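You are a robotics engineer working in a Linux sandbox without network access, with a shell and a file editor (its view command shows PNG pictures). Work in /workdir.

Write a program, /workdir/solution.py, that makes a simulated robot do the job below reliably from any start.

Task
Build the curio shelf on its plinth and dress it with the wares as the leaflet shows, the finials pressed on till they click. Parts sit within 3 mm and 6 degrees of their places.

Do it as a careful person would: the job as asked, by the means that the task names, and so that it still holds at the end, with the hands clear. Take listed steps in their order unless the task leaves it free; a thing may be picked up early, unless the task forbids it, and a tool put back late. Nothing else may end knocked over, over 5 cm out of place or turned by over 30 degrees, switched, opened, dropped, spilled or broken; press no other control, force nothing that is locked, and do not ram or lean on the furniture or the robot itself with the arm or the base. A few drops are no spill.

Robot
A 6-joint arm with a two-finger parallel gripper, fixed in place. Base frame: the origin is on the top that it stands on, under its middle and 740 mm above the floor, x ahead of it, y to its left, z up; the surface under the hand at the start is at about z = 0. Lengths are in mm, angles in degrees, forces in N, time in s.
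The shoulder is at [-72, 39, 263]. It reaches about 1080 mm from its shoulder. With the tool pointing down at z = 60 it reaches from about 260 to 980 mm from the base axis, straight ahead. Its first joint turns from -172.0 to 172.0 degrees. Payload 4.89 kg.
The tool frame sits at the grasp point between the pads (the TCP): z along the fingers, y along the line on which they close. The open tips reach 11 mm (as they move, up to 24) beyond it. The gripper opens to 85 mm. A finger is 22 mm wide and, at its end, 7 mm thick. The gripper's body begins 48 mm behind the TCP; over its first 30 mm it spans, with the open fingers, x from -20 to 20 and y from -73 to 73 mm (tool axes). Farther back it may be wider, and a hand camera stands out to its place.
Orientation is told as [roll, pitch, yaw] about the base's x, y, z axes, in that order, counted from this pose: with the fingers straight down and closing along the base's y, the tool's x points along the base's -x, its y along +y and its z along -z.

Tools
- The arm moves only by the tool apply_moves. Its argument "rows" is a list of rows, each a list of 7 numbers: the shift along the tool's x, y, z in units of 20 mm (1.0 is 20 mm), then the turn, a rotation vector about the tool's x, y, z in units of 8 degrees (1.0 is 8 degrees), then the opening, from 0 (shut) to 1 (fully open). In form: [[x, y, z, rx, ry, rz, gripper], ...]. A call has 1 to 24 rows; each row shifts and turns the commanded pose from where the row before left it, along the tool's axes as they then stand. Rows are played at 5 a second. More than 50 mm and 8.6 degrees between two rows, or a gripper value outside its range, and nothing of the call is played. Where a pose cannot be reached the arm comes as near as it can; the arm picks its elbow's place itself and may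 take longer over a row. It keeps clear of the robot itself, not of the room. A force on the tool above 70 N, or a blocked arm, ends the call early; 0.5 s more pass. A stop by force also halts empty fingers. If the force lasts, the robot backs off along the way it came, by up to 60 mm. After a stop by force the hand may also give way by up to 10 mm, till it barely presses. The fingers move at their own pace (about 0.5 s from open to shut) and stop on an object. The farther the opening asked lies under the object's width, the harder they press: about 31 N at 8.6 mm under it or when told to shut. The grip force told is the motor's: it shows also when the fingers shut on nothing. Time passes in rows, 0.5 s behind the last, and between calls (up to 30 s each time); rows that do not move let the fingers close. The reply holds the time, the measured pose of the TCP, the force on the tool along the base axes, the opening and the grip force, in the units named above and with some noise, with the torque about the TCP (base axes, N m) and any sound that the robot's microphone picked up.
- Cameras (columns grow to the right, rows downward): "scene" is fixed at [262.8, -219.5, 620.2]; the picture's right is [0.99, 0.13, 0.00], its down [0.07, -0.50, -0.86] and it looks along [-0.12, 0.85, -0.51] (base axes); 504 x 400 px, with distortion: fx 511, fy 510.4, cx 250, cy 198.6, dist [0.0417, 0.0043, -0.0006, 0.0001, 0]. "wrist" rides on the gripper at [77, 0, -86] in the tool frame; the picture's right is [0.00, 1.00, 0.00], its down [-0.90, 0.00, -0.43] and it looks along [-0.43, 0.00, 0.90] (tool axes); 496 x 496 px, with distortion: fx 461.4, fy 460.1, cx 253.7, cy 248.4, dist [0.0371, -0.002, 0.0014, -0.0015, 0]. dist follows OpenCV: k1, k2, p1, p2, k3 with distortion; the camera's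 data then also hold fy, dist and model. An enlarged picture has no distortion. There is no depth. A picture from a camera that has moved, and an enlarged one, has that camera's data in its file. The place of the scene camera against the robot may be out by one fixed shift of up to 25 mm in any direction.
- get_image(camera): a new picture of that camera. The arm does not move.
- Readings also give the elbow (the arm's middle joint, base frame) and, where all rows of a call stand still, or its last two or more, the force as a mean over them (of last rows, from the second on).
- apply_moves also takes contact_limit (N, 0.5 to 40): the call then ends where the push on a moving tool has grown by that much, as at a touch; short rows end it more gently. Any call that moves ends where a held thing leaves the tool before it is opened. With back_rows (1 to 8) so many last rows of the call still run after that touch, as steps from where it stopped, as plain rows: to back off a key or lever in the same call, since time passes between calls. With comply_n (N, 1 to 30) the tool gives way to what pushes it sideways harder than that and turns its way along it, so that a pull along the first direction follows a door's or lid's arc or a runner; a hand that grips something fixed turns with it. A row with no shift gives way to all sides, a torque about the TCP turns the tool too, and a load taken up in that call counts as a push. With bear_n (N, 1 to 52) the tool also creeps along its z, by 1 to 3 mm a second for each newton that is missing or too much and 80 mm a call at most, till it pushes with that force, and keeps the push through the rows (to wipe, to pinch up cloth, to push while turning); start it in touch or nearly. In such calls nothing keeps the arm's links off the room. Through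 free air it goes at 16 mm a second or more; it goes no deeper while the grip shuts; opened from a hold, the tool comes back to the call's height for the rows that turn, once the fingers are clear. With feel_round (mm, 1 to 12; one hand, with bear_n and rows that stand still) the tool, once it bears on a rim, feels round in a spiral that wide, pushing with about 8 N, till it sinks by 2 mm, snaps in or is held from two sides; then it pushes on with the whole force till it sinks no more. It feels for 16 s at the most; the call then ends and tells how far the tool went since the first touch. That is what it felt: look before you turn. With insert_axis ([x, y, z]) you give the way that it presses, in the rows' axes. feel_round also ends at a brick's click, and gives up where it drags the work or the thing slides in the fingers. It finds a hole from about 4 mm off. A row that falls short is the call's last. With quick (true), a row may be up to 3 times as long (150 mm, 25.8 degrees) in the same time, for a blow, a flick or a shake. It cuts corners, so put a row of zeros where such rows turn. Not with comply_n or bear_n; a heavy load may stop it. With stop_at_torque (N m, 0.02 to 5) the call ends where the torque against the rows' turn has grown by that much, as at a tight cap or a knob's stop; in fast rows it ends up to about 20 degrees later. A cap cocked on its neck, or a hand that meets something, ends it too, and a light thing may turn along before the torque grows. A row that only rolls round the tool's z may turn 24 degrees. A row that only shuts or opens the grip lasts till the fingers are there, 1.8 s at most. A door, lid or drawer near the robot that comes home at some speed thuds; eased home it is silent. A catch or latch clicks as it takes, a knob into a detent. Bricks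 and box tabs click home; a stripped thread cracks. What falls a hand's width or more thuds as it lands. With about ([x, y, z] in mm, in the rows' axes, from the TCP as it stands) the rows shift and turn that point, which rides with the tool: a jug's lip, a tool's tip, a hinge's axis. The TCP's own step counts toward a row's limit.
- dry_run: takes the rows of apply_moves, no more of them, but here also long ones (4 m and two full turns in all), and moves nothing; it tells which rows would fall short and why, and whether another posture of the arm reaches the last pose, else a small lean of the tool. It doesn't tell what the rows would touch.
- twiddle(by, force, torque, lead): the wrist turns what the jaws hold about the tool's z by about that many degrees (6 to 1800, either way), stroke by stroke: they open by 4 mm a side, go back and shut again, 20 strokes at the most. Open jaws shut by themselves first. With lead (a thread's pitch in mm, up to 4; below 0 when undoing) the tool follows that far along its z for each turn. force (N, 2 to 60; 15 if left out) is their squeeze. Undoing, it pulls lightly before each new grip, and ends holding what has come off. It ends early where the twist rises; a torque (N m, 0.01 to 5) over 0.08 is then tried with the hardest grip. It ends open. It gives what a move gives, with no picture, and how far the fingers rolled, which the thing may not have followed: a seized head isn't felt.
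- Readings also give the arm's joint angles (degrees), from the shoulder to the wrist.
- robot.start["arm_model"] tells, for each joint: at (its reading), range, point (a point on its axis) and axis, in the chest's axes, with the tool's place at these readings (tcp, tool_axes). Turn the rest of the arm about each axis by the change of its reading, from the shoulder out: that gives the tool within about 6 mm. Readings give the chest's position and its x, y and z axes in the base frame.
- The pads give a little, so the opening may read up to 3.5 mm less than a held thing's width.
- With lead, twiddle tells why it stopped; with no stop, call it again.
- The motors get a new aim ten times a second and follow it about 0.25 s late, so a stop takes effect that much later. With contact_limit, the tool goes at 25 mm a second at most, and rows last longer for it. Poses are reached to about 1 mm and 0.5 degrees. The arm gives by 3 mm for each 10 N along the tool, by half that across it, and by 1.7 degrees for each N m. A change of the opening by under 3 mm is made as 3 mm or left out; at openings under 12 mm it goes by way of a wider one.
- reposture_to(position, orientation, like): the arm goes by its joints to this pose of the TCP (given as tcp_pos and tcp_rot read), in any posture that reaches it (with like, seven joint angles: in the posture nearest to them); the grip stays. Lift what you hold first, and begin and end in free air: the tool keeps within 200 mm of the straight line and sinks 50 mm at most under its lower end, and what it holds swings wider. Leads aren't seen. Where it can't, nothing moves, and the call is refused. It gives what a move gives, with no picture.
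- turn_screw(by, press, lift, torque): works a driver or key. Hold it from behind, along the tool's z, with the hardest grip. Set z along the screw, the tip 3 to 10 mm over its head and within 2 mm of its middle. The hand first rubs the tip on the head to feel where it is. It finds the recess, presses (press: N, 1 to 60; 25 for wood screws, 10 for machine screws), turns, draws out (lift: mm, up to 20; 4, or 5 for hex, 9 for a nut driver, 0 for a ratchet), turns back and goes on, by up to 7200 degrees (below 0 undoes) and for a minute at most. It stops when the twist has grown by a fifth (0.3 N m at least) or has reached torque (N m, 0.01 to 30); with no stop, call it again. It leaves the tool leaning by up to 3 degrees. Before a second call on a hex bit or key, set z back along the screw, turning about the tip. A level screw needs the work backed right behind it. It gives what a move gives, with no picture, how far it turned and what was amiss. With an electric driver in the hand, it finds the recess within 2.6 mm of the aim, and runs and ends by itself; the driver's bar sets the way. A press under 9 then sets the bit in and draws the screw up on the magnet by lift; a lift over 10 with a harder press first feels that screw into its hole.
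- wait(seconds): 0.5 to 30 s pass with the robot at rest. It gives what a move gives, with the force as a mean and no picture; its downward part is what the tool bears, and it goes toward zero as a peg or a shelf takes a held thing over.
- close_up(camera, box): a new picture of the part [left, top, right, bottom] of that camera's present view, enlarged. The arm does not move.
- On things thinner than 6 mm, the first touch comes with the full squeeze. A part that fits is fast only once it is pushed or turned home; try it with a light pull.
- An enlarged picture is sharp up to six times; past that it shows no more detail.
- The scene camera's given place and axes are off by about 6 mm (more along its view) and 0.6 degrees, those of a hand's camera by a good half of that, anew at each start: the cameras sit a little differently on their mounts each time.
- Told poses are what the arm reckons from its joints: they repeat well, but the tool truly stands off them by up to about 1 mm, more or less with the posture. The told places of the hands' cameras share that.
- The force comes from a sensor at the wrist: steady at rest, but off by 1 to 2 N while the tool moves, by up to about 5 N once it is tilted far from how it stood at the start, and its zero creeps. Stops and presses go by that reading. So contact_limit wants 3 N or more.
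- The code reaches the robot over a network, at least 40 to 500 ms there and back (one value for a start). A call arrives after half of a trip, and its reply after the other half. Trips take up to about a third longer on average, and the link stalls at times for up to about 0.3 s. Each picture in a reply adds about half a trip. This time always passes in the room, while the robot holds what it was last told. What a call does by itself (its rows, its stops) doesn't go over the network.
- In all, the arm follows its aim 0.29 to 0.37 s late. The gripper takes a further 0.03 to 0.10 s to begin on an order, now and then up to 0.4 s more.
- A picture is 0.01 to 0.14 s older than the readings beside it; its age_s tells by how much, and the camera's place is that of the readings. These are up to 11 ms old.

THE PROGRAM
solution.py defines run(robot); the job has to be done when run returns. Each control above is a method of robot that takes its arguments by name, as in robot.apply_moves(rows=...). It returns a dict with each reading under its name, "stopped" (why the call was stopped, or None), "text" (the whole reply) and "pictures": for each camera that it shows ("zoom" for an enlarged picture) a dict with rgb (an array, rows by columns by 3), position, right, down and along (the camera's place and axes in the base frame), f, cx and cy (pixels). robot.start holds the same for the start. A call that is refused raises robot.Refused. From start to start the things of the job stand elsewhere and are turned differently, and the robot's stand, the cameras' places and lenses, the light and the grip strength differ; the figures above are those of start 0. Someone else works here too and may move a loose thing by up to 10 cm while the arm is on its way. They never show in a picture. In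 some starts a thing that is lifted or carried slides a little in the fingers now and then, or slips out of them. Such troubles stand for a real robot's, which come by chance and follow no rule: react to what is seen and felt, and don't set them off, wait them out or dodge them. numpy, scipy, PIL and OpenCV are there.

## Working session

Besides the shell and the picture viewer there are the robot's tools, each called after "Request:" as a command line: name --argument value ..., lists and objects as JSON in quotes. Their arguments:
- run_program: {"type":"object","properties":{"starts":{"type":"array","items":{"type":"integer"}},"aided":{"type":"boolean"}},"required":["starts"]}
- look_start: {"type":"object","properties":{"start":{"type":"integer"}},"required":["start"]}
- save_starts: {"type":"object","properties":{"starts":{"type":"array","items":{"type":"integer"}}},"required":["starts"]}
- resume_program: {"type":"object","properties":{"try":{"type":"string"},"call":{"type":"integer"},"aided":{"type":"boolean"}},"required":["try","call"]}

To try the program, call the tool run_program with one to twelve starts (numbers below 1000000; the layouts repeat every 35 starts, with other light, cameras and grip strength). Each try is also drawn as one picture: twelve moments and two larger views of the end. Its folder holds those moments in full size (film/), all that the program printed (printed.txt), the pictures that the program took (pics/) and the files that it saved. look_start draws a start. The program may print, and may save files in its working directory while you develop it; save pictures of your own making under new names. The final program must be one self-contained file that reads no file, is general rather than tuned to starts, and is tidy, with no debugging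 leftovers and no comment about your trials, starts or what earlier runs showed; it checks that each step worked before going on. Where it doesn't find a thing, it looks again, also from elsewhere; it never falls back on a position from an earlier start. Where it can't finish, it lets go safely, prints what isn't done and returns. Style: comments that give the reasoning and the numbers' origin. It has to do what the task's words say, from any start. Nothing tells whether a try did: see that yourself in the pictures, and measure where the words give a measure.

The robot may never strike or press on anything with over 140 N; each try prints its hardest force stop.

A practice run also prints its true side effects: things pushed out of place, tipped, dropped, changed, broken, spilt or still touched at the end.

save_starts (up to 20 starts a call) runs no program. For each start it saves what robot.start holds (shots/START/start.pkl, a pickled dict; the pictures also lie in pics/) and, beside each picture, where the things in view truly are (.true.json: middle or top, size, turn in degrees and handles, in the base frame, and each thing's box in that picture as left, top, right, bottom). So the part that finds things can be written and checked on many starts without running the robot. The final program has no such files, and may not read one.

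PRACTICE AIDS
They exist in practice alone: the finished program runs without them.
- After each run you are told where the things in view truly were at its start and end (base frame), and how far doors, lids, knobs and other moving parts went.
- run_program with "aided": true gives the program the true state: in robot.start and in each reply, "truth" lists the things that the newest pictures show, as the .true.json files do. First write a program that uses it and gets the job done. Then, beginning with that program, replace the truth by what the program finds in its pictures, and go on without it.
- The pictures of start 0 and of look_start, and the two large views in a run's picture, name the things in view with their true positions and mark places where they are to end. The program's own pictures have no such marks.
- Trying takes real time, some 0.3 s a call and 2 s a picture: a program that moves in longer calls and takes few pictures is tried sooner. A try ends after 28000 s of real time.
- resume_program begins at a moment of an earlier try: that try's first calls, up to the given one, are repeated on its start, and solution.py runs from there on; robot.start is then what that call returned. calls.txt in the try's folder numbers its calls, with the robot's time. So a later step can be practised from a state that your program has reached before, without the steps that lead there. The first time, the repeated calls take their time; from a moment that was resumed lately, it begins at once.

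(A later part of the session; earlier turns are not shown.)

```bash
cd /workdir/dev; sed -n 64,320p ../runs/064_start173/trace.txt | grep -v "  feel" | cut -c1-170 | head -150
```

```text
[136] FOUND left medium upright [408.92 153.61  48.75] [0.28 0.   0.96] 0.98
[136] == left medium upright put_home [413.91 146.8   19.97] [390.13 -50.23  21.96] [17. 73. 42.] [40. 89.  1.]
[140]  refit left medium upright [ 0.5   0.38 -0.37  0.01 -0.11  0.14] 0.97 0.97822857 329.15
[143]  refit left medium upright [-0.33 -0.38  0.16 -0.04  0.05 -0.21] 1.00 0.9959012 112.99
[143]  at grip [-0.44  0.53  0.47 -0.   -0.23 -0.16]
[144]  gap 58.00 58 [-0.56  0.98  3.96]
[146]  held [ 0.14  0.66 -0.04 -0.06 -0.05  0.21] 0.91 0.99508744 175.01
[149]  held [ 0.18  0.02  0.    0.01 -0.16 -0.02] 0.91 0.97266763 171.32
[149]  shelf [ 0.59 -0.31 -0.12  0.   -0.    0.05] 0.95 1.0 230.80
[149]  miss [-0.22  0.79 16.7   0.07 -0.18 -0.24]
[151]  held [-8.78  0.08  0.21  0.01  8.49 -0.03] 0.95 0.9892018 174.86
[151]  shelf [ 0.05  0.09 -0.07  0.   -0.    0.04] 1.00 0.99537694 205.17
[151]  miss [-8.52  0.94  0.36  0.1   8.32 -0.3 ]
[153]  held [ 1.7   0.04 -0.34  0.01 -1.46 -0.04] 0.86 0.98775876 172.20
[153]  shelf [ 0.01 -0.06 -0.06  0.   -0.    0.  ] 0.96 1.0 267.14
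[153]  miss [ 1.84  0.49  0.14  0.11 -1.36 -0.11]
[155]  held [-1.96  0.08 -0.54 -0.    1.73  0.12] 0.93 0.9945041 148.66
[155]  shelf [ 0.14 -0.05  0.08  0.    0.   -0.01] 0.96 1.0 225.98
[155]  miss [-1.63  0.33 -0.66 -0.16  1.47  0.03]
[168]  down 7.71 [ 3.49  0.36 -6.91  0.01  0.06 -0.04] [0.   0.35 4.36] 10
[170]  held [ 1.96  0.05 -0.38  0.01 -1.66 -0.06] 0.88 0.9944544 172.11
[170]  shelf [-0.09  0.07 -0.    0.   -0.   -0.  ] 0.94 0.99878895 297.96
[170]  miss [ 2.49  0.43  3.84 -0.05 -1.68 -0.03]
[172]  held [ 0.3   0.01 -0.08 -0.   -0.29 -0.04] 0.96 0.98995674 173.32
[172]  shelf [-0.25 -0.09  0.05  0.    0.    0.  ] 0.96 1.0 232.04
[172]  miss [-0.15 -0.34 -0.42 -0.17 -0.39 -0.05]
[184]  down 7.46 [ 3.96 -0.36 -6.32 -0.04  0.21  0.04] [ 0.03 -0.13  3.86] 10
[186]  held [-0.04 -0.01 -0.   -0.    0.02 -0.03] 0.93 0.9882453 172.72
[186]  shelf [ 0.21  0.14 -0.06  0.    0.    0.02] 0.92 1.0 247.73
[186]  miss [-0.18 -0.25  4.89 -0.06  0.12 -0.1 ]
[188]  held [-0.   -0.   -0.01 -0.01 -0.    0.02] 0.95 0.9827814 173.32
[188]  shelf [ 0.03 -0.17 -0.04  0.    0.   -0.03] 0.97 1.0 229.41
[188]  miss [ 0.1   0.68  0.22 -0.06  0.11 -0.06]
[200]  down 7.63 [ 3.98 -0.04 -6.52 -0.27  0.03 -0.2 ] [-0.01  0.14  3.68] 10
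[202]  held [-0.19 -0.01  0.04 -0.    0.13  0.04] 0.87 0.9881753 172.68
[202]  shelf [-0.42 -0.06  0.05  0.    0.    0.01] 0.98 1.0 295.43
[202]  miss [ 2.31  0.57  4.62  0.41  0.13 -0.04]
[204]  held [ 0.2   0.   -0.04 -0.01 -0.15 -0.03] 0.94 0.99238074 173.31
[204]  shelf [0.29 0.14 0.05 0.   0.   0.02] 0.97 1.0 232.01
[204]  miss [-0.22 -0.35  0.15 -0.19 -0.41 -0.07]
[216]  down 7.43 [ 4.39  0.02 -5.89 -0.04  0.01  0.07] [-0.18 -0.06  3.7 ] 10
[218]  held [-0.02 -0.   -0.   -0.    0.01 -0.04] 0.93 0.98538405 172.71
[218]  shelf [ 0.1  -0.09  0.01  0.    0.   -0.02] 0.93 1.0 238.22
[218]  miss [-2.89 -0.29  5.   -0.06 -0.04 -0.13]
[220]  held [-0.05 -0.01  0.01 -0.    0.03  0.04] 0.89 0.98806345 173.32
[220]  shelf [ 0.09  0.06  0.04  0.    0.   -0.03] 0.94 1.0 229.21
[220]  miss [ 0.21  0.03  0.06 -0.07  0.01 -0.04]
[232]  down 7.37 [ 3.9   0.02 -6.25 -0.    0.04  0.03] [0.1  0.28 3.82] 10
[234]  held [ 0.03 -0.01 -0.01 -0.   -0.   -0.05] 0.90 0.9803519 172.71
[234]  shelf [0.01 0.17 0.04 0.   0.   0.04] 0.97 0.9963389 247.74
[234]  miss [ 0.24  2.08  3.81 -0.05  0.01 -0.12]
[236]  held [-0.06 -0.01  0.   -0.    0.04  0.03] 0.92 0.9916047 173.32
[236]  shelf [-0.12 -0.19  0.01  0.    0.   -0.02] 0.93 1.0 235.46
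[236]  miss [ 0.22  0.03  0.41 -0.07  0.04 -0.08]
[248]  down 7.51 [ 4.09 -0.49 -6.3  -0.35 -0.12 -0.19] [0.42 0.67 3.59] 10
[249] TROUBLE the left medium upright doesn't go into its place 
[262] SHELF [-0.64  0.45 -0.07  0.01 -0.01  0.09] 0.83 0.9985692 5527.48
[263]  held [ 0.17 -0.22 -0.13  0.   -0.28  0.12] 0.92 1.0 173.29
[267]  held [-0.13 -0.26  0.08  0.01  0.21 -0.07] 1.00 0.999671 172.67
[267]  miss [ 9.12 -0.04 32.19 -0.04  0.24 -0.37]
[269]  held [-0.44 -0.03  0.09 -0.01  0.41  0.09] 0.97 0.9904394 88.50
[269]  miss [-0.52  0.02  0.28  0.09  0.22  0.22]
[285]  down 3.61 [-0.19  0.17 -3.93 -0.2   0.21  0.11] [0.75 1.19 3.13] 14
[287]  held [-0.37 -0.01  0.07 -0.01  0.34  0.05] 0.97 0.9869747 88.48
[287]  miss [ 0.2  -0.02  0.76 -0.05  0.56 -0.21]
[289]  held [-0.37 -0.01  0.07 -0.01  0.33  0.05] 0.97 0.99234927 88.46
[289]  miss [-0.89 -0.14 -0.21  0.13  0.39  0.29]
[304]  down 3.22 [ 0.67  0.22 -3.16 -0.06 -0.22  0.12] [0.27 0.02 3.69] 13
[306]  held [-0.25  0.04  0.07 -0.01  0.23  0.02] 0.98 0.98675555 88.44
[306]  miss [-0.13  0.41  0.59  0.02  0.11 -0.17]
[308]  held [-0.18 -0.01  0.06  0.    0.16  0.  ] 0.95 1.0 85.73
[308]  miss [-0.68  0.26 -0.51  0.02  0.29 -0.16]
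[324]  down 2.40 [ 1.39  0.19 -2.1   0.02 -0.33 -0.48] [-0.26 -0.27  3.64] 14
[326]  held [-0.16  0.05  0.05  0.    0.13 -0.06] 0.97 0.99263334 88.41
[326]  miss [ 1.2  -0.34 -0.31  0.21 -0.1   0.23]
[328]  held [-0.14  0.01  0.06  0.    0.12 -0.02] 0.97 0.9946911 88.41
[328]  miss [ 0.02  0.5   0.02  0.07  0.05 -0.27]
[343]  down 3.88 [ 2.68 -0.66 -3.29  0.11  0.02  0.17] [-0.46 -0.56  5.88] 13
[345]  held [ 0.05  0.01  0.    0.   -0.   -0.04] 0.67 1.0 9.16
[345]  miss [-4.52 -0.86  0.21 -0.28  0.25 -0.13]
[347]  held [-0.16  0.    0.06  0.    0.13 -0.03] 0.97 0.9892556 88.40
[347]  miss [-0.51 -0.58  0.08 -0.28  0.37 -0.13]
[362]  down 3.14 [ 1.24  1.56 -2.8   0.09 -0.16  0.19] [-1.03  0.91  6.83] 13
[364]  held [-0.17 -0.03  0.06 -0.    0.13  0.02] 0.95 1.0 85.70
[364]  miss [-1.47  3.22 -0.37 -0.23  0.02 -0.16]
[366]  held [-0.08  0.02  0.04  0.    0.07 -0.04] 0.95 0.99338233 88.38
[366]  miss [-0.1   0.72  0.37  0.41  0.12  0.16]
[382]  down 2.99 [ 0.18 -1.58 -3.06 -0.3  -0.26  0.11] [-0.18  0.01  3.89] 14
[387]  held [ 2.16  0.01 -0.26  0.   -1.32 -0.13] 0.95 0.9987795 172.85
[387]  miss [12.24  0.51 31.37 -0.06 -1.56  0.2 ]
[389]  held [-0.49 -0.01  0.05  0.01  0.43 -0.07] 0.90 0.9950606 88.45
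[389]  miss [-0.4   0.15 -0.09  0.05  0.49 -0.44]
[403]  down 3.52 [ 1.4   0.24 -3.26  0.29 -0.15 -0.11] [ 0.07 -0.35  3.55] 12
[405]  held [-0.35  0.03  0.03  0.    0.31 -0.01] 0.93 0.99240196 83.02
[405]  miss [-0.99 -0.17  0.77 -0.24  0.27  0.17]
[407]  held [-0.25 -0.01  0.02  0.    0.22  0.  ] 0.90 0.9961873 88.41
[407]  miss [-0.27  0.25  0.49  0.24  0.51  0.02]
[422]  down 3.28 [ 1.31 -0.26 -3.04 -0.33 -0.03  0.27] [-0.42  0.26  4.18] 13
[424]  held [-0.82 -0.07 -0.03 -0.02  0.16  0.15] 0.98 1.0 83.00
[424]  miss [-1.59  0.06 -0.46  0.11  0.19 -0.32]
[426]  held [-0.16 -0.02  0.03 -0.01  0.13  0.04] 0.95 0.9965041 85.70
[426]  miss [ 0.11 -0.29  0.44 -0.17 -0.22  0.34]
[442]  down 2.37 [ 0.6   0.26 -2.29 -0.21 -0.23  0.12] [-0.08 -0.33  3.78] 14
[444]  held [-0.11  0.04  0.02 -0.    0.1  -0.01] 0.95 0.9975111 88.38
[444]  miss [ 1.32  0.38 -1.1   0.16 -0.11 -0.31]
[446]  held [-0.09 -0.01  0.02 -0.    0.08  0.01] 0.98 1.0 82.98
[446]  miss [-1.34 -0.32  0.49 -0.23  0.48  0.32]
[448]  held [-0.04  0.03  0.01 -0.    0.04 -0.01] 0.92 0.991365 88.37
[448]  miss [ 0.17  0.29 -0.06  0.16  0.03 -0.3 ]
[463]  down 3.51 [ 0.83  0.09 -3.41 -0.21 -0.02  0.14] [-0.62 -0.23  3.84] 13
[465]  held [-0.05  0.04  0.04 -0.    0.04 -0.01] 1.00 1.0 82.97
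[465]  miss [-2.13 -0.11  0.22  0.18  0.08 -0.31]
[467]  held [-0.02  0.02  0.03 -0.    0.02 -0.  ] 1.00 0.9968506 82.97
[467]  miss [-0.34  0.26  0.51 -0.19  0.03  0.31]
[482]  down 2.70 [ 0.39  0.42 -2.59  0.29 -0.06 -0.23] [-0.95 -0.03  6.55] 13
[484]  held [-0.04  0.04  0.05 -0.    0.02  0.  ] 1.00 1.0 82.97
[484]  miss [-1.22  2.   -0.67 -0.18  0.07  0.3 ]
[486]  held [-0.    0.02  0.05 -0.    0.01 -0.01] 0.94 1.0 88.36
[486]  miss [-0.15  0.66  0.16  0.15  0.13 -0.3 ]
[502]  down 2.88 [ 0.65  0.52 -2.81 -0.29 -0.43  0.07] [-0.22 -0.22  3.99] 14
[507]  held [ 2.41  0.19 -0.45 -0.01 -2.14 -0.08] 0.98 0.9999357 172.77
[508]  aside [ 0.49  0.08  2.61 -0.26 -0.06 -0.18] [0.4 0.4 0.5]
[522] near left medium upright [499.56 346.96  33.76] 4
[522]   check plinth 0.00 0.00 0.00 0.00
[522]   anyhow [491.27 342.17   4.87] [ 1.   -0.   -0.01] 0.89 0.7824089 1967.70 True
[522]   anyhow [491.28 342.17   4.84] [1.   0.01 0.01] 0.89 0.7764897 1952.17 True
[522]   anyhow [471.62 323.27  35.66] [-0.12 -0.27  0.96] 0.24 0.83793885 1484.39 False
[522]   anyhow [467.11 329.99  32.79] [-0.12 -0.37  0.92] 0.22 0.8767592 1509.80 False
[522]   anyhow [469.9  337.34  39.77] [-0.09 -0.22  0.97] 0.24 0.7936312 1492.75 False
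[522]   anyhow [468.43 327.67  34.63] [ 0.13 -0.02  0.99] 0.24 0.8645954 1442.34 True
[522]   anyhow [468.46 329.3   41.03] [-0.11 -0.25  0.96] 0.23 0.8195768 1380.55 False
[522]   anyhow [468.49 327.58  29.48] [ 0.13 -0.06  0.99] 0.26 0.8985929 1461.78 False
[522]   anyhow [470.35 340.18  41.27] [ 0.12 -0.51  0.85] 0.31 0.7740851 1433.40 False
[522]   anyhow [468.94 335.59  36.5 ] [ 0.07 -0.54  0.84] 0.23 0.79480195 1426.01 False
[534] close left medium upright [491.27 342.17   4.87] 4
[534]   anyhow [491.22 342.25   5.49] [ 1.   -0.02  0.01] 0.98 0.77356523 2056.80 True
[534]   anyhow [491.22 342.25   5.47] [ 1.    0.02 -0.01] 0.98 0.7659615 2056.46 True
[534]   anyhow [491.22 342.25   5.48] [ 1.   -0.02  0.  ] 0.98 0.7734732 2056.76 True
[534]   anyhow [491.22 342.25   5.47] [-1.   -0.02 -0.  ] 0.98 0.77110875 2060.31 True
[534]   anyhow [493.28 330.58  36.14] [-0.42 -0.15  0.9 ] 0.23 0.7253915 1690.11 False
[534]   anyhow [489.74 325.94  33.38] [ 0.37 -0.1   0.92] 0.17 0.76259434 1539.11 False
[534]   anyhow [494.91 326.99  32.16] [0.35 0.13 0.93] 0.23 0.7988264 1477.53 False
[534]   anyhow [496.39 330.04  33.79] [ 0.39 -0.08  0.92] 0.20 0.7618999 1548.72 False
[534]   anyhow [471.75 336.58  34.5 ] [-0.45 -0.13  0.88] 0.21 0.6377769 1623.71 False
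[534]   anyhow [474.93 344.31  33.87] [-0.49  0.01  0.87] 0.21 0.7151217 1519.11 False
[534]   anyhow [478.86 336.5   31.71] [-0.43 -0.    0.9 ] 0.18 0.67862236 1701.71 False
[534]   anyhow [471.89 335.    28.68] [-0.28 -0.12  0.95] 0.18 0.72956157 1435.01 False
[534] FOUND left medium upright [491.22 342.25   5.47] [ 1.    0.02 -0.01] 0.98
[534] == left medium upright put_aside [465.22 327.28   5.  ] [514.56 320.98   5.  ] [ 0. 90. -5.] [  0.  90. -94.]
```

```bash
cd /workdir/dev; cat dv.py | head -120; cat t51.py; cat wrap.py
```

```text
"""offline helpers"""
import pickle,time,sys,os,traceback
HERE=os.path.dirname(os.path.abspath(__file__))
for f in ('a_shapes.py','b_vision.py','c_arm.py','d_world.py','e_job.py'):
    if os.path.exists(f'{HERE}/{f}'): exec(compile(open(f'{HERE}/{f}').read(),f,'exec'))
from mont import mont
np.set_printoptions(precision=2,suppress=True,linewidth=200)
def told(r): return pose(r['tcp_pos'],Rotation.from_euler('xyz',r['tcp_rot'],degrees=True).as_matrix()@np.diag([-1.,1,-1]))
def oldviews(path,optics):
    return [View(p,r['finger_gap'],optics) for n,p,r,t in pickle.load(open(path,'rb')) if p is not None and n not in('grip','arm')]
def overlay(view,items,k=2,crop=None):
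    im=cv2.resize(view.rgb[...,::-1].copy(),None,fx=k,fy=k,interpolation=cv2.INTER_CUBIC)
    allp=[]
    for j,(shape,T) in enumerate(items):
        idx=visible_edges(view,shape,T,[it for i,it in enumerate(items) if i!=j]); o=np.ones(len(idx),bool)
        if not len(idx): continue
        px=(view.project(carry(T,shape.point[idx]))[0]+.5)*k-.5
        if j==0: allp=px
        for p,oo in zip(px,o): cv2.circle(im,(int(p[0]*8),int(p[1]*8)),8,(0,255,0) if oo else (255,255,0),-1,cv2.LINE_AA,3)
    c,_=cv2.findContours(cv2.resize(view.fingers,None,fx=k,fy=k),0,1); cv2.drawContours(im,c,-1,(255,0,255),1)
    if crop and len(allp):
        m=(allp.min(0)+allp.max(0))/2; h=(allp.max(0)-allp.min(0)).max()/2+crop
        x0,y0=np.maximum(m-h,0).astype(int); im=im[y0:int(m[1]+h),x0:int(m[0]+h)]
    return im
def load(run):
    """log entries with rgb put back"""
    import glob
    d=glob.glob(f'/workdir/runs/{run}')[-1]; L=pickle.load(open(d+'/log.pkl','rb'))
    fs=sorted(glob.glob(d+'/pics/*.png'),key=lambda f:(int(os.path.basename(f).split('_')[0]),f))
    ps=[p for n,kw,r in L for k,p in sorted(r['pictures'].items())]
    if len(fs)!=len(ps): print('pictures',len(fs),len(ps))
    for f,p in zip(fs,ps): p['rgb']=cv2.imread(f)[...,::-1].copy()
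    return L
def views_of(L,optics):
    V={}; gap=85
    for i,(n,kw,r) in enumerate(L):
        gap=r.get('finger_gap',gap)
        if i:
            for p in r['pictures'].values():
                if 'rgb' in p: V[i]=View(p,gap,optics)
    return V
def truths(L):
    tr={}
    for n,kw,r in L:
        for th in r.get('truth') or []: tr[(th['name'],tuple(th['centre']))]=th
    return list(tr.values())
def dbg(*a): print(*['%.2f'%x if isinstance(x,float) else x for x in a])

def dbgfit(*a): pass
def rundir(run):
    import glob
    return glob.glob(f'/workdir/runs/{run}*')[-1]
class Replay:
    def __init__(s,run):
        s.d=rundir(run); s.L=load(os.path.basename(s.d)); s.F=pickle.load(open(s.d+'/fits.pkl','rb')); s.op=Optics(); s.op.calibrated=True; s.V={}
        s.op.mount_error=s.F[-1]['mount']; s.op.table=s.F[-1]['table']
    def view(s,i):
        if i not in s.V:
            gap=next(r['finger_gap'] for n,kw,r in s.L[i::-1] if 'finger_gap' in r)
            s.V[i]=View(next(iter(s.L[i][2]['pictures'].values())),gap,s.op)
        return s.V[i]
    @staticmethod
    def shape(n): return globals()[n] if isinstance(n,str) else Shape('wood',*n)
    def fits(s,lo,hi=None):
        return [dict(f,name=f['shape'] if isinstance(f['shape'],str) else 'frame',shape=s.shape(f['shape']),others=[(s.shape(n),U) for n,U in f['others']],views=[s.view(i) for i in f['calls']]) for f in s.F if lo<=f['call']<=(hi or lo)]
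def draw(view,shape,T,others,k=3,gain=1.0,crop=30):
    im=cv2.resize(view.rgb[...,::-1].copy(),None,fx=k,fy=k,interpolation=cv2.INTER_CUBIC); im=np.clip(im*gain,0,255).astype(np.uint8)
    s=EdgeSearch(view,shape,T,others,1.0)
    if len(s.points):
        ok=((np.abs(s.misses(T))<np.maximum(0.6*s.scale,1.3)[:,None])&(s.strength>0)).any(1); px=(s.pixels+.5)*k-.5
        for p,o in zip(px,ok): cv2.circle(im,(int(p[0]*8),int(p[1]*8)),10,(0,255,0) if o else (255,0,255),-1,cv2.LINE_AA,3)
        m=(px.min(0)+px.max(0))/2; h=(px.max(0)-px.min(0)).max()/2+crop*k
        x0,y0=np.maximum(m-h,0).astype(int); im=im[y0:int(m[1]+h),x0:int(m[0]+h)]
    return im

_w=open(HERE+'/wrap.py').read(); exec(_w[_w.index('def restore'):_w.index('SNAPS=[]')])
def dbgsnap(job): pass
class FakeArm:
    def __init__(s): s.robot=s; s.start={'pictures':{'scene':dict(position=[0,0,900.],along=[1,0,-1.])}}; s.optics=Optics()
    def reaches(s,poses): return True
def job_at(run,i=-1):
    S=pickle.load(open(rundir(run)+'/snaps.pkl','rb'))[i]; j=Job(FakeArm()); restore(j,S); return j
from dv import *
# t51.py run:call,call,... : these pictures (the last one at or before each call), with all known things drawn
rows=[]
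for a in sys.argv[1:]:
    run,calls=a.split(':'); R=Replay(run); SS=pickle.load(open(R.d+'/snaps.pkl','rb')); ims=[]
    for call in map(int,calls.split(',')):
        c=[i for i,(n,k,r) in enumerate(R.L) if n in('get_image','close_up') and i<=call][-1]; v=R.view(c)
        F=[f for f in R.fits(c) if len(f['views'])==1]
        im=overlay(v,[(F[-1]['shape'],F[-1]['T'])]+F[-1]['others'],1) if F else v.rgb[...,::-1].copy()
        im=cv2.resize(im,(380,380)); cv2.putText(im,str(c),(5,20),0,.6,(0,255,255),2); ims.append(im)
    rows.append(np.hstack(ims))
w=max(r.shape[1] for r in rows); cv2.imwrite('../v/a.png',np.vstack([np.pad(r,((0,0),(0,w-r.shape[1]),(0,0))) for r in rows]))


# ---- DEV WRAPPER ----
import pickle, time, traceback
np.set_printoptions(precision=2,suppress=True,linewidth=200)
class Logged:
    def __init__(s,robot): s.robot=robot; s.start=robot.start; s.Refused=robot.Refused; s.log=[('start',{},s.strip(robot.start))]
    @staticmethod
    def strip(r):
        r=dict(r); r['pictures']={k:{a:b for a,b in p.items() if a!='rgb'} for k,p in r.get('pictures',{}).items()}; return r
    def __getattr__(s,name):
        def call(**kw):
            r=getattr(s.robot,name)(**kw); s.log.append((name,kw,s.strip(r))); return r
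        return call
_run=run
def run(robot):
    global LOG
    LOG=Logged(robot); t0=time.time()
    try: _run(LOG)
    except BaseException: print(' | '.join(l.strip() for l in traceback.format_exc().split('\n')[3:] if '~~' not in l and '^^' not in l)[-330:])
    finally:
        dbgsnap(JOB); pickle.dump(SNAPS,open('snaps.pkl','wb'))
        pickle.dump(LOG.log,open('log.pkl','wb')); pickle.dump(FITS,open('fits.pkl','wb')); open('trace.txt','w').write('\n'.join(TRACE))
        print('calls',len(LOG.log),'real %.0f cpu %.0f'%(time.time()-t0,time.process_time()))
TRACE=[]
def dbg(*a):
    TRACE.append('[%d] '%(len(LOG.log)-1)+' '.join('%.2f'%x if isinstance(x,float) else str(x) for x in a))
FITS=[]
def dbgname(shape):
    return next((k for k,v in globals().items() if v is shape),None) or (shape.solids,shape.rims)
def dbgfit(views,shape,start,whiten,others,reach,T):
    if len(views)<3: FITS.append(dict(call=len(LOG.log)-1,calls=[v.call for v in views],shape=dbgname(shape),start=start,whiten=whiten,others=[(dbgname(s),U) for s,U in others],reach=reach,T=T,mount=views[0].optics.mount_error,table=views[0].optics.table))
_init=View.__init__
def _view_init(s,*a): _init(s,*a); s.call=len(LOG.log)-1
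View.__init__=_view_init
def snapshot(job):
    a=job.arm
    return dict(call=len(LOG.log)-1,mount=a.optics.mount_error,table=a.optics.table,aim=a.aim,tool=a.tool,gap=a.gap,opening=a.opening,offset=a.offset,
        parts=[{k:v for k,v in vars(p).items() if k not in('shape','place')} for p in job.parts+[job.plinth,job.rack,job.leaflet]],
        held=job.parts.index(job.held) if job.held else None,grip=job.grip,outline=job.outline,bearing=job.bearing,shaken=job.shaken,
        fixed=[(s.colour,s.solids,T) for s,T in job.fixed],clutter=[(np.packbits(c.away==0),c.high[2]) for c,T in job.clutter])
def restore(job,S):
    a=job.arm; a.optics.mount_error,a.optics.table,a.optics.calibrated=S['mount'],S['table'],True
    a.aim,a.tool,a.gap,a.opening,a.offset=S['aim'],S['tool'],S['gap'],S['opening'],S['offset']
    for p,d in zip(job.parts+[job.plinth,job.rack,job.leaflet],S['parts']): vars(p).update({k:v for k,v in d.items() if k!='place'})
    job.held=None if S['held'] is None else job.parts[S['held']]; job.grip=S['grip']; job.outline=S['outline']; job.bearing=S['bearing']; job.shaken=S.get('shaken',True)
    job.fixed=[(STAND,np.eye(4))]+list(walls(job.outline))
    job.clutter=[(Clutter(np.unpackbits(b).reshape(520,520)>0,h),np.eye(4)) for b,h in S['clutter']]
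SNAPS=[]
def dbgsnap(job): SNAPS.append(snapshot(job))
_jinit=Job.__init__
def _job_init(s,arm):
    global JOB
    arm.robot.start['pictures'].setdefault('scene',dict(position=[0,0,900.],along=[1,0,-1.]))
    _jinit(s,arm); JOB=s
    if RESUME:
        import base64,zlib
        S=pickle.loads(zlib.decompress(base64.b64decode(RESUME))); s.survey=lambda: restore(s,S)
Job.__init__=_job_init
RESUME=None
```

```bash
cd /workdir/dev; cat b_vision.py | sed -n 1,600p
```

```text
# ------------------------------------------------------------------------------------------------
# Pictures
# ------------------------------------------------------------------------------------------------

# The hand camera in the tool frame; its axes are the picture's right, its down and its view.
MOUNT = pose((76.8, 0, -86.1), np.array([[0, 1, 0], [-0.9028, 0, -0.43], [-0.43, 0, 0.9028]]).T)
PICTURE, FOCAL = 496, 461       # its size and focal length in pixels


def ramp(value, zero, one):
    return np.clip((value - zero) / (one - zero), 0, 1)


def finger_reach(gap):
    """How far the tips stand beyond the TCP: they swing on 57 mm links, from 24 to 11 mm."""
    return 24 - 57.15 + np.sqrt(57.15 ** 2 - (gap / 2 - 6) ** 2)


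def finger_solids(gap):
    """Pad, its backing and the links of either finger, in the tool frame."""
    tip, y = finger_reach(gap), gap / 2
    one = [block((-11, 11), (y, y + 7.5), (tip - 38, tip)),
           block((-8, 8), (y + 7, y + 14), (tip - 42, tip - 6)),
           np.vstack([block((-20, 20), (y - 1, y + 30), (tip - 38, tip - 55)),
                      block((-20, 20), (5, 70), (-80,))])]
    return one + [solid * (1, -1, 1) for solid in one]


class View:
    """A hand camera picture without distortion, with the colours of the kit marked in it."""

    def __init__(self, picture, gap, optics):
        self.optics = optics
        f = picture["f"]
        self.K = np.array([[f, 0, picture["cx"]], [0, picture.get("fy", f), picture["cy"]],
                           [0, 0, 1]])
        u, _, vt = np.linalg.svd(np.array([picture[k] for k in ("right", "down", "along")]).T)
        self.told = pose(picture["position"], u @ vt)
        self.tool = self.told @ inverse(MOUNT)
        rgb = np.asarray(picture["rgb"], np.float32)
        self.size = rgb.shape[1::-1]
        self.usable = np.ones(rgb.shape[:2], np.float32)
        if "dist" in picture:
            maps = cv2.initUndistortRectifyMap(self.K, np.asarray(picture["dist"], float), None,
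                                               self.K, self.size, cv2.CV_32FC1)
            rgb = cv2.remap(rgb, *maps, cv2.INTER_CUBIC, borderMode=cv2.BORDER_REPLICATE)
            self.usable = cv2.remap(self.usable, *maps, cv2.INTER_NEAREST)
        self.rgb = np.clip(rgb, 0, 255).astype(np.uint8)
        self.fingers = self.silhouette([carry(self.tool, s) for s in finger_solids(gap)])
        # Until the mount is calibrated the fingers may show up to 5 mm off.
        margin = int(f / 110 * (1.5 if optics.calibrated else 5))
        self.usable *= 1 - cv2.dilate(self.fingers, np.ones((2 * margin + 1,) * 2, np.uint8))
        self._cache = {}

    @property
    def camera(self):
        return self.told @ self.optics.mount_error

    def project(self, points, camera=None):
        """Pixels and depths of points in the base frame."""
        local = carry(inverse(self.camera if camera is None else camera), points)
        depth = np.maximum(local[:, 2], 1.0)
        return (local[:, :2] / depth[:, None]) * np.diag(self.K)[:2] + self.K[:2, 2], depth

    def silhouette(self, solids):
        mask = np.zeros(self.size[::-1], np.uint8)
        for solid in solids:
            pixels, depth = self.project(solid)
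            if (depth > 5).sum() > 2:
                outline = cv2.convexHull(np.round(pixels[depth > 5] * 8).astype(np.int32))
                cv2.fillConvexPoly(mask, outline, 1, shift=3)
        return mask

    def apart_from(self, things):
        """1 for the pixels that show none of these (shape, pose) pairs, else 0."""
        covered = self.silhouette([carry(T, s) for shape, T in things for s in shape.solids])
        return 1 - cv2.dilate(covered, np.ones((5, 5), np.uint8))

    def without(self, outlines):
        """The same view, but for a band of 5 pixels to either side of these outlines."""
        view, lines = copy.copy(self), [np.int32(self.project(o)[0].round()) for o in outlines]
        view.usable = cv2.polylines(self.usable.copy(), lines, True, 0, 10)
        return view

    @staticmethod
    def sample(image, pixels):
        p = np.asarray(pixels, np.float32).reshape(len(pixels), -1, 2)
        values = cv2.remap(image, p[..., 0], p[..., 1], cv2.INTER_LINEAR)
        return values.reshape(pixels.shape[:-1] + image.shape[2:])

    def level(self, image, z, corner, cell, cells):
        """The image as it lies on the level plane at z, on a grid of cells from a corner."""
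        plane = np.array([[cell, 0, corner[0]], [0, cell, corner[1]], [0, 0, z], [0, 0, 1]])
        H = self.K @ (inverse(self.camera) @ plane)[:3]
        ahead = np.add.outer(H[2, 1] * np.arange(cells), H[2, 0] * np.arange(cells)) + H[2, 2] > 0
        flags = cv2.INTER_LINEAR | cv2.WARP_INVERSE_MAP
        return cv2.warpPerspective(image, H, (cells, cells), flags=flags) * ahead

    def chroma(self):
        """log(R/G), log(G/B) and log G. The 8 counts added keep grain in the dark from showing."""
        logs = np.log(cv2.GaussianBlur(self.rgb.astype(np.float32), (0, 0), 0.9) + 8)
        return logs[..., 0] - logs[..., 1], logs[..., 1] - logs[..., 2], logs[..., 1]

    def shading(self):
        """The picture on a square-root scale, where edges in light and in shade count alike."""
        return cv2.GaussianBlur(np.sqrt(self.rgb.astype(np.float32) + 4), (0, 0), 0.7)

    def mask(self, colour):
        """How well each pixel matches a colour, from 0 to 1."""
        if not self._cache:
            red, yellow, light = self.chroma()
            # The table takes out the colour cast: it stands (0.14, 0.27) off grey, at hue 62.
            red, yellow = red - self.optics.table[0] + 0.14, yellow - self.optics.table[1] + 0.27
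            hue, strength = np.degrees(np.arctan2(yellow, red)), np.hypot(red, yellow)
            redder = red - 0.14 - 0.35 * (yellow - 0.27)
            table = (ramp(np.abs(redder), 0.10, 0.05) * ramp(yellow, 0.08, 0.15)
                     * ramp(yellow, 0.62, 0.5))
            sure = table > 0.9
            bright = light - (np.median(light[sure]) if sure.sum() > 3000 else np.log(160))
            masks = dict(
                table=table * ramp(bright, -1.2, -0.9),
                wood=ramp(redder, 0.05, 0.12) * ramp(hue, 2, 9) * ramp(hue, 60, 52),
                red=ramp(np.abs(hue), 18, 11) * ramp(strength, 0.1, 0.25),
                blue=ramp(np.abs(hue + 115), 50, 35) * ramp(strength, 0.08, 0.16),
                celadon=ramp(np.abs((hue - 150 + 180) % 360 - 180), 55, 40)
                * ramp(strength, 0.07, 0.14),
                white=ramp(strength, 0.15, 0.09) * ramp(bright, -0.9, -0.6),
                grey=ramp(strength, 0.2, 0.12) * ramp(bright, -1.7, -1.35),
                brass=ramp(np.abs(hue - 76), 18, 12) * ramp(strength, 0.48, 0.62))
            # Printed paper is white with marks all over it; walls are white too, but plain.
            marks = ramp(cv2.blur(light, (9, 9)) - light, 0.05, 0.12) * self.usable
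            masks["print"] = (ramp(cv2.GaussianBlur(marks, (0, 0), 14), 0.03, 0.07) * (1 - table)
                              * ramp(cv2.GaussianBlur(masks["white"], (0, 0), 14), 0.25, 0.4))
            self._cache = {k: (m * 255).astype(np.uint8) for k, m in masks.items()}
        return self._cache[colour].astype(np.float32) / 255 * self.usable

    def body(self, shape):
        """The pixels that may show a shape.

        White glaze is dark grey in the shade, and red glaze is brown where it mirrors the table.
        """
        own = self.mask("grey" if shape.colour == "white" else shape.colour)
        return np.maximum(own, 0.6 * self.mask("wood")) if shape.colour == "red" else own


class Optics:
    """What is learnt about the hand camera in a run: its mount's error and the table's colour."""

    def __init__(self):
        self.mount_error = np.eye(4)
        self.calibrated = False
        self.table = (0.14, 0.29)

    def learn_table(self, views, spot):
        """The table's is the commonest colour within 250 mm of a spot in the middle of the work."""
        patch = spot + block(*[np.arange(-250, 251, 6)] * 2, (0,))
        samples = []
        for view in views:
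            pixels = view.project(patch)[0]
            colours = view.sample(np.dstack(view.chroma()[:2]), pixels)
            samples.append(colours[view.sample(view.usable, pixels) > 0.99])
        samples = np.vstack(samples)
        self.table = np.median(samples, axis=0)
        for _ in range(5):
            nearest = np.argsort(np.linalg.norm(samples - self.table, axis=1))[:len(samples) // 2]
            self.table = np.median(samples[nearest], axis=0)


# ------------------------------------------------------------------------------------------------
# Fitting shapes to pictures
# ------------------------------------------------------------------------------------------------

# support: the share of the visible edges that the pictures show where the model has them;
# fill: the share of the body that has its colour; seen: the length of visible edge, in mm.
Fit = namedtuple("Fit", "pose support fill seen")

EDGE_CONTRAST = 0.22    # least step of the shading per pixel; grain and wood figure stay under it


def visible_edges(view, shape, T, others):
    """Indices of the shape's edge points that show in the view."""
    index = shape.edges_towards(carry(inverse(T), view.camera[:3, 3]))
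    index = index[view.sample(view.usable, view.project(carry(T, shape.point[index]))[0]) > 0.99]
    for other, U in others:
        if len(index):
            eye = carry(inverse(U), view.camera[:3, 3])
            points = carry(inverse(U) @ T, shape.point[index])
            # Started 1.5 mm towards the eye, a ray doesn't count what the part merely touches.
            index = index[~other.hides(points + 1.5 * unit(eye - points), eye, 0.2)]
    return index


class EdgeSearch:
    """The steps of shading found across each of a shape's visible edges in one view."""

    def __init__(self, view, shape, T, others, reach):
        self.view = view
        index = visible_edges(view, shape, T, others)
        self.points = shape.point[index]
        if not len(index):
            return
        self.pixels, depth = view.project(carry(T, self.points))
        step = view.project(carry(T, self.points + shape.step[index]))[0] - self.pixels
        inward = view.project(carry(T, self.points + shape.inward[index]))[0] - self.pixels
        self.scale = view.K[0, 0] / depth                                   # pixels per mm
        self.length = np.linalg.norm(step, axis=1) / self.scale
        along = unit(step)
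        self.normals = along[:, ::-1] * (1, -1)
        self.normals *= np.where((self.normals * inward).sum(1) > 0, -1, 1)[:, None]

        half = int(np.clip(reach * np.median(self.scale), 3, 60)) + 3
        self.offsets = np.arange(-half, half + 1.0)
        lines = self.pixels[:, None] + self.offsets[:, None] * self.normals[:, None]
        shading = view.shading()
        profile = sum(view.sample(shading, lines + k * along[:, None]) for k in (-1.5, 0, 1.5)) / 3
        change = np.linalg.norm(np.gradient(profile, axis=1), axis=2)
        # The part's side of an edge can't be table, nor can the other side of a crease. Glaze
        # and varnish mirror the table at a grazing angle, so the test is made 2 mm in, and not
        # on a face that is seen nearly edge-on.
        table, inset = view.mask("table"), np.maximum(2 * self.scale, 2)[:, None] * self.normals
        change_ok = 1 - view.sample(table, lines - inset[:, None])
        facing = shape.facing(carry(inverse(T), view.camera[:3, 3])).min(0)
        crease = (facing[index] > 0.3) & (shape.kind[index] == CREASE)
        change_ok[crease] *= 1 - view.sample(table, lines + inset[:, None] / 2)[crease]
        before, after = np.roll(change, 1, axis=1), np.roll(change, -1, axis=1)
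        peak = (change >= before) & (change > after) & (change > EDGE_CONTRAST) & (change_ok > 0.3)
        peak &= view.sample(view.usable, lines) > 0.99
        peak[:, :2] = peak[:, -2:] = False
        self.strength = peak * np.sqrt(np.minimum(change, 2.0)) * change_ok
        self.places = self.offsets + 0.5 * (before - after) / np.minimum(
            before - 2 * change + after, -1e-6) * peak

    def misses(self, T, camera=None):
        """How many pixels each step lies from the model's edge at pose T."""
        moved = self.view.project(carry(T, self.points), camera)[0] - self.pixels
        return self.places - (moved * self.normals).sum(1)[:, None]

    def best(self, T, spread):
        """For each edge point the likeliest step within about spread mm: its place and weight."""
        width = np.maximum(spread * self.scale, 0.8)[:, None]
        likely = self.strength / (1 + (self.misses(T) / width) ** 2) ** 2
        rows, pick = np.arange(len(likely)), likely.argmax(1)
        weight = likely[rows, pick] * self.length / np.maximum(width[:, 0], 1) ** 2
        return self.places[rows, pick], weight

    def residuals(self, T, places, camera=None):
        moved = self.view.project(carry(T, self.points), camera)[0] - self.pixels
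        return (moved * self.normals).sum(1) - places

    def supported(self, T):
        """The length of edge with a step within 0.6 mm (1.3 pixels at least) of it."""
        close = np.abs(self.misses(T)) < np.maximum(0.6 * self.scale, 1.3)[:, None]
        return self.length[(close & (self.strength > 0)).any(1)].sum()


def linearised(function, count):
    """The value and the derivatives, at zero, of a function of count numbers."""
    now = function(np.zeros(count))
    return now, np.column_stack([(function(0.01 * e) - now) / 0.01 for e in np.eye(count)])


def newton_step(residuals, count):
    now, jacobian = linearised(residuals, count)
    return -np.linalg.lstsq(jacobian, now, rcond=None)[0]


def coarse_fit(searches, start, whiten, reach):
    """The pose that lays the most edge on steps of shading, from a grid round start.

    A plain descent would settle on whatever edges lie nearest, such as those of a slot behind.
    """
    rates = [linearised(lambda change: s.residuals(nudged(start, change), 0), 6)[1]
             for s in searches]
    in_mm = np.vstack([r / s.scale[:, None] for r, s in zip(rates, searches)])
    # The grid runs along the three changes that the freedom allows and the pictures show most.
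    shown, ways = eigh(in_mm.T @ in_mm / len(in_mm), whiten.T @ whiten)
    shown, ways = np.sqrt(np.maximum(shown[3:], 1e-9)), ways[:, 3:]
    spacing = max(0.5, reach / 13, 0.7 / max(np.median(s.scale) for s in searches))
    counts = (np.minimum(2.5 * shown, 0.8 * reach) / spacing).astype(int)
    grid = np.array(list(itertools.product(*(range(-n, n + 1) for n in counts)))) * spacing / shown
    score = -1.5 * (grid ** 2).sum(1)
    for s, rate in zip(searches, rates):
        every = slice(None, None, len(rate) // 150 + 1)
        width = np.maximum(1.2 * spacing * s.scale[every], 1.2)[:, None, None]
        near = np.exp(-0.5 * ((s.places[every, None] - s.offsets[:, None]) / width) ** 2)
< truncated lines 286-328 >
...        return Fit(start, 0.0, 0.0, 0.0)
        for spread in np.repeat(spreads, 2):
            picks = [s.best(T, spread) for s in searches]

            def residuals(change):
                U = nudged(T, change)
                # Neighbouring points err together, so 10 mm of edge count as one measurement.
                edges = [s.residuals(U, places) * np.sqrt(weight / 10)
                         for s, (places, weight) in zip(searches, picks)]
                return np.concatenate(edges + [whiten @ difference(start, U)])
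            T = nudged(T, newton_step(residuals, 6))
    seen = sum(s.length.sum() for s in searches)
    support = sum(s.supported(T) for s in searches) / max(seen, 1)
    dbgfit(views,shape,start,whiten,others,reach,T)
    return Fit(T, support, colour_fill(views, shape, T, others), seen)


def on_level(T, height=0.5, lean=0.15, slide=50, spin=30):
    """The freedom of a thing that rests on a level top: it may only slide and turn about z."""
    freedom = np.array([slide, slide, height, lean, lean, spin])
    return np.diag(1 / freedom) @ np.kron(np.eye(2), T[:3, :3])


def in_fingers(shape, grip, slide):
    """The freedom of a held part: it slides and turns in the pads' plane, and hardly otherwise."""
    R, p = grip[:3, :3], grip[:3, 3]
    to_tool = np.block([[R, np.radians(np.cross(p, R.T).T)], [np.zeros((3, 3)), R]])
    # A bellied part can also roll sideways between the pads, and the teapot twist about its axis.
    roll = slide if shape in (VASE, TEAPOT, LID) else 0.8
    twist = np.diag([1, 1, 1, 1, 1, 0.15 if shape is TEAPOT else 1])
    return np.diag(1 / np.array([slide, 0.8, slide, roll, 1.3 * slide, 0.8])) @ to_tool @ twist


def track(view, shape, T, freedom, others, rivals=(), enough=0.88):
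    """Fits a shape that should be at pose T; freedom(slide) tells how it may have moved.

    Some changes hardly show, such as the distance of a cup seen from above. So a large one is
    believed only if a small one hasn't enough support, and it fits clearly better. rivals are
    poses still farther off.
    """
    best = fit([view], shape, T, freedom(1), others, 2.5)
    for starts, least in (([T], enough), (rivals, enough - 0.1)):
        if len(starts) and best.support < least:
            far = max((fit([view], shape, U, freedom(6), others, 10) for U in starts),
                      key=lambda found: found.support * min(found.seen, best.seen / 2))
            # On a small part a few millimetres of edge may show or fade by chance.
            best = far if far.support > best.support + max(0.1, 7 / max(best.seen, 20)) else best
    return best


def calibrate(optics, views, shape, T, others, reach):
    """Finds the error of the camera's mount, and the pose of a shape that all the views show.

    In each view the shape may seem to lie up to reach mm off the pose T.
    """
    poses = [fit([view], shape, T, on_level(T, 3, 0.3), others, reach).pose for view in views]
    searches = [(s, s.best(U, 0.3)) for view, U in zip(views, poses)
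                for s in search_edges([view], shape, U, others, 1.0)]
    start = flat(T)
    for spread in (None, None, None, 1.0, 0.6, 0.4, 0.3):
        if spread:
            searches = [(s, s.best(T, spread)) for s, _ in searches]

        def residuals(change):
            U, error = nudged(T, change[:6]), nudged(optics.mount_error, change[6:])
            edges = [s.residuals(U, places, s.view.told @ error) * np.sqrt(weight / 10)
                     for s, (places, weight) in searches]
            # The mount is said to be off by some 3.5 mm and 0.35 degrees.
            mount = difference(np.eye(4), error) / (3, 3, 3, 0.3, 0.3, 0.3)
            level = on_level(start, 0.3, 0.05) @ difference(start, U)
            return np.concatenate(edges + [mount, level])
        change = newton_step(residuals, 12)
        T, optics.mount_error = nudged(T, change[:6]), nudged(optics.mount_error, change[6:])
    optics.calibrated = True
    return T


def candidates(views, shape, rest, centre, radius, yaws, others):
    """Yields likely poses within radius of centre, for a shape that rests as in the pose rest.

    Three level slices of the shape are slid over maps of where the views have its colour at
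    those heights; its colour in a band round a slice counts against a place.
    """
    cell = 2.0 if shape.radius < 200 else 5.0
    corners = carry(rest, shape.corners)
    reach = int((np.hypot(*corners[:, :2].T).max() + 10) / cell) + 1
    cells = 2 * (int(radius / cell) + reach) + 1
    corner = np.asarray(centre[:2]) - cell * (cells // 2)
    grid = np.mgrid[-reach:reach + 1, -reach:reach + 1][::-1].reshape(2, -1).T * cell
    low, high = corners[:, 2].min(), min(corners[:, 2].max(), 90 + rest[2, 3])
    masks = [np.array([v.mask(shape.colour), v.mask("table"), v.usable]) * v.apart_from(others)
             for v in views]
    layers = []
    for z in low + (high - low) * np.array([0.2, 0.5, 0.8]):
        own, table, seen = sum(np.array([v.level(m, z, corner, cell, cells) for m in three])
                               for v, three in zip(views, masks))
        # Table seen through a place rules it out; another colour may only stand before it.
        occupied = own / (own + 3 * table + 0.4 * np.maximum(seen - own - table, 0) + 0.02)
        points = carry(inverse(rest), np.column_stack([grid, np.full(len(grid), z)]))
        body = (shape.depth(points) > 0).reshape(2 * reach + 1, -1)
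        if body.any():
            away = distance_transform_edt(~body) * cell
            band = (away > cell) & (away < 5 + 2 * cell)
            layers.append((occupied.astype(np.float32), body, band))
    body_area, band_area = (sum(layer[k].sum() for layer in layers) for k in (1, 2))
    best, best_yaw = -1.0, 0.0
    for yaw in yaws:
        spin = cv2.getRotationMatrix2D((reach, reach), -float(yaw), 1)
        score = 0
        for occupied, body, band in layers:
            kernel = (body / body_area - 0.7 * band / band_area).astype(np.float32)
            score += cv2.matchTemplate(occupied, cv2.warpAffine(kernel, spin, kernel.shape),
                                       cv2.TM_CCORR)
        best_yaw, best = np.where(score > best, yaw, best_yaw), np.maximum(score, best)
    while best.max() > 0.25:
        row, column = np.unravel_index(best.argmax(), best.shape)
        x, y = corner + cell * (np.array([column, row]) + reach)
        yield shift(x, y, 0) @ turn(Z, best_yaw[row, column]) @ rest
        cv2.circle(best, (int(column), int(row)), int(max(12, 0.4 * shape.radius) / cell), -1, -1)


@functools.cache
def aspects(shape):
    """400 directions round a shape; for each, 32 visible edge points, steps and edge length."""
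    k = np.arange(400) + 0.5
    z, angle = 1 - k / 200, np.pi * (1 + np.sqrt(5)) * k        # a Fibonacci spiral
    directions = np.column_stack([*np.sqrt(1 - z * z) * (np.cos(angle), np.sin(angle)), z])
    picks, lengths = [], []
    for direction in directions:
        index = shape.edges_towards(shape.middle + 350 * direction)
        run = np.cumsum(np.linalg.norm(np.cross(shape.step[index], direction), axis=1))
        picks.append(index[np.searchsorted(run, (np.arange(32) + 0.5) / 32 * run[-1])])
        lengths.append(run[-1])
    return directions, shape.point[picks] - shape.middle, shape.step[picks], np.array(lengths)


class Traces:
    """The colour and the edges in a view that known things don't account for, as signs of a shape.

    Many poses are judged at once, each given by its axes and by the place of the shape's middle.
    """

    def __init__(self, view, shape, others, clutter):
        self.view, self.shape = view, shape
        own, table = view.body(shape), view.mask("table")
        # On a known thing of the same colour, or on one of any colour, the colour says little.
        alike = [o for o in others if o[0].colour in (shape.colour, "print")]
        new = view.apart_from(alike + clutter)
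        self.colour = ((0.9 + 0.6 * new) * own - 0.5 - table) * view.usable

        slopes = [cv2.Sobel(view.shading(), -1, *d) / 8 for d in ((1, 0), (0, 1))]
        edges = cv2.Canny(*[(1000 * s).astype(np.int16) for s in slopes],
                          500 * EDGE_CONTRAST, 800 * EDGE_CONTRAST, L2gradient=True)
        for i, (other, T) in enumerate(others):
            index = visible_edges(view, other, T, others[:i] + others[i + 1:])
            ends = [view.project(carry(T, other.point[index] + half * other.step[index]))[0]
                    for half in (-0.5, 0.5)]
            cv2.polylines(edges, list(np.stack(ends, 1).round().astype(np.int32)), False, 0, 4)
        # Glaze and print are full of marks of their own, and so are the table's shadows.
        marked = [o for o in others if o[0].colour not in ("wood", "pine")]
        plain = view.apart_from(marked + clutter)
        edges = (edges * plain > 0) & (cv2.dilate(own, np.ones((7, 7))) > 0.3)
        dx, dy = slopes
        angle = np.arctan2(-2 * (dx * dy).sum(2), (dy * dy - dx * dx).sum(2)) / 2
        # For each of 8 directions, how far off the nearest edge is that runs that way.
        self.away = np.array([cv2.distanceTransform(
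            np.uint8(~(edges & (np.abs(np.sin(angle - k * np.pi / 8)) < 0.3))), cv2.DIST_L2, 3)
            for k in range(8)])

    def seen(self, axes, middles, points):
        """Rows, columns and camera coordinates of points of the shape, and which of them show."""
        view, to_camera = self.view, inverse(self.view.camera)
        local = points @ (to_camera[:3, :3] @ axes).swapaxes(1, 2)
        local += carry(to_camera, middles)[:, None]
        pixels = local[..., :2] / np.maximum(local[..., 2:], 1) * view.K[0, 0] + view.K[:2, 2]
        nearest = np.clip(pixels + 0.5, 0, np.subtract(view.size, 1)).astype(int)
        column, row = np.moveaxis(nearest, 2, 0)
        within = (np.abs(pixels[..., 0] - column) < 1) & (np.abs(pixels[..., 1] - row) < 1)
        return row, column, local, view.usable[row, column] * within

    def colour_score(self, axes, middles, count):
        points = self.shape.core[:count] - self.shape.middle
        row, column, _, shown = self.seen(axes, middles, points)
        return (self.colour[row, column] * shown).mean(1)

    def score(self, axes, middles, spread):
        """About the length of edge found within spread mm, less a share of what is missing."""
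        directions, points, steps, lengths = aspects(self.shape)
        to_eye = ((self.view.camera[:3, 3] - middles)[:, None] @ axes)[:, 0]
        aspect = (to_eye @ directions.T).argmax(1)
        row, column, local, shown = self.seen(axes, middles, points[aspect])
        step = steps[aspect] @ (self.view.camera[:3, :3].T @ axes).swapaxes(1, 2)
        dx, dy = np.moveaxis(step[..., :2] * local[..., 2:] - local[..., :2] * step[..., 2:], 2, 0)
        away = self.away[(np.arctan2(dy, dx) * 8 / np.pi).round().astype(int) % 8, row, column]
        found = 1 / (1 + np.minimum(away * local[..., 2] / self.view.K[0, 0] / spread, 100) ** 2)
        return (lengths[aspect] * ((found - 0.25) * shown).mean(1)
                + 0.5 * lengths.mean() * self.colour_score(axes, middles, 24))


def tumbled(views, shape, centre, radius, others, clutter):
    """Likely poses within radius of centre for a fallen shape, which may lie anyhow on anything.

    Of many random poses, the best are bettered by ever smaller random changes.
    """
    random = np.random.default_rng(0)
    traces, footprints = [Traces(view, shape, others, clutter) for view in views], clutter[0][0]
    levels = [0, 0] + [T[2, 3] + s.solids[0][:, 2].max() for s, T in others
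                       if (s in (PLINTH, RACK, *BOARDS) or s in UPRIGHTS and shape in BOARDS)
                       and T[2, 3] + s.high[2] > 15
                       and plan_distance(T[:3, 3], centre) < radius + s.radius]
    hull = (shape.corners - shape.middle)[ConvexHull(shape.corners).vertices]
    # Half of them lie as a part can on a level top.
    tipped, spun = random.choice([0, tilts(shape)[0]], 1500), random.uniform(0, 360, 1500)
    stances = Rotation.from_euler("yz", np.column_stack([tipped, spun]), degrees=True)
    anyhow = Rotation.from_quat(random.normal(size=(1500, 4)))
    turns = np.vstack([stances.as_matrix(), anyhow.as_matrix()])
    heights = -(turns[:, 2] @ hull.T).min(1)

    def best(count, axes, middles, scores):
        """The best so many. Each better one in the same 30 mm cell counts against a pose."""
        order = np.argsort(-scores)
        cells = np.unique((middles[order, :2] // 30) @ (1, 1000), return_inverse=True)[1]
        tallies = np.cumsum(cells[:, None] == np.arange(cells.max() + 1), axis=0)
        rivals = tallies[np.arange(len(cells)), cells]
        order = order[np.argsort(rivals > count // 6, kind="stable")[:count]]
        return axes[order], middles[order]

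    def scores(axes, middles, spread):
        sunk = np.maximum(-(axes[:, 2] @ hull.T).min(1) - middles[:, 2] - spread, 0)
        free = footprints.depth(middles) < 0
        return sum(t.score(axes, middles, spread) for t in traces) * free - 20 * sunk

    batches = []
    for _ in range(12):
        pick = random.integers(len(turns), size=40000)
        middles = np.column_stack([centre[:2] + random.uniform(-radius, radius, (len(pick), 2)),
                                   heights[pick] + random.choice(levels, len(pick))])
        # Colour is quick to judge, and rules out most. A little noise keeps a choice among equals.
        rough = sum(t.colour_score(turns[pick], middles, 8) for t in traces) / len(traces)
        rough += random.normal(0, 0.1, len(pick)) - (footprints.depth(middles * (1, 1, 0)) >= 0)
        axes, middles = best(4000, turns[pick], middles, rough)
        batches.append(best(40, axes, middles, scores(axes, middles, 3)))
    axes, middles = map(np.concatenate, zip(*batches))
    for size, count in zip(np.geomspace(5, 0.8, 18), np.geomspace(480, 60, 18).astype(int)):
        changes = random.normal(0, size, (len(axes), 16, 6))
        changes *= random.uniform(0, 1.5, (len(axes), 16, 1))
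        changes[:, 0] = 0
        turned_by = Rotation.from_rotvec(changes[..., 3:].reshape(-1, 3) * 1.3 / shape.radius)
        axes = turned_by.as_matrix() @ np.repeat(axes, 16, 0)
        middles = (middles[:, None] + changes[..., :3]).reshape(-1, 3)
        score = scores(axes, middles, 0.8 + 0.45 * size)
        heirs = np.arange(0, len(score), 16) + score.reshape(-1, 16).argmax(1)
        axes, middles = best(count, axes[heirs], middles[heirs], score[heirs])
    poses = []
    for R, middle in zip(axes, middles):
        T = right_way_up(shape, pose(middle, R) @ shift(*-shape.middle))
        changes = (difference(U, nearest_like(shape, T, U)) for U in poses)
        if all(np.linalg.norm(change / (1, 1, 1, 3, 3, 3)) > 5 for change in changes):
            poses.append(T)
    return poses[:10]
```

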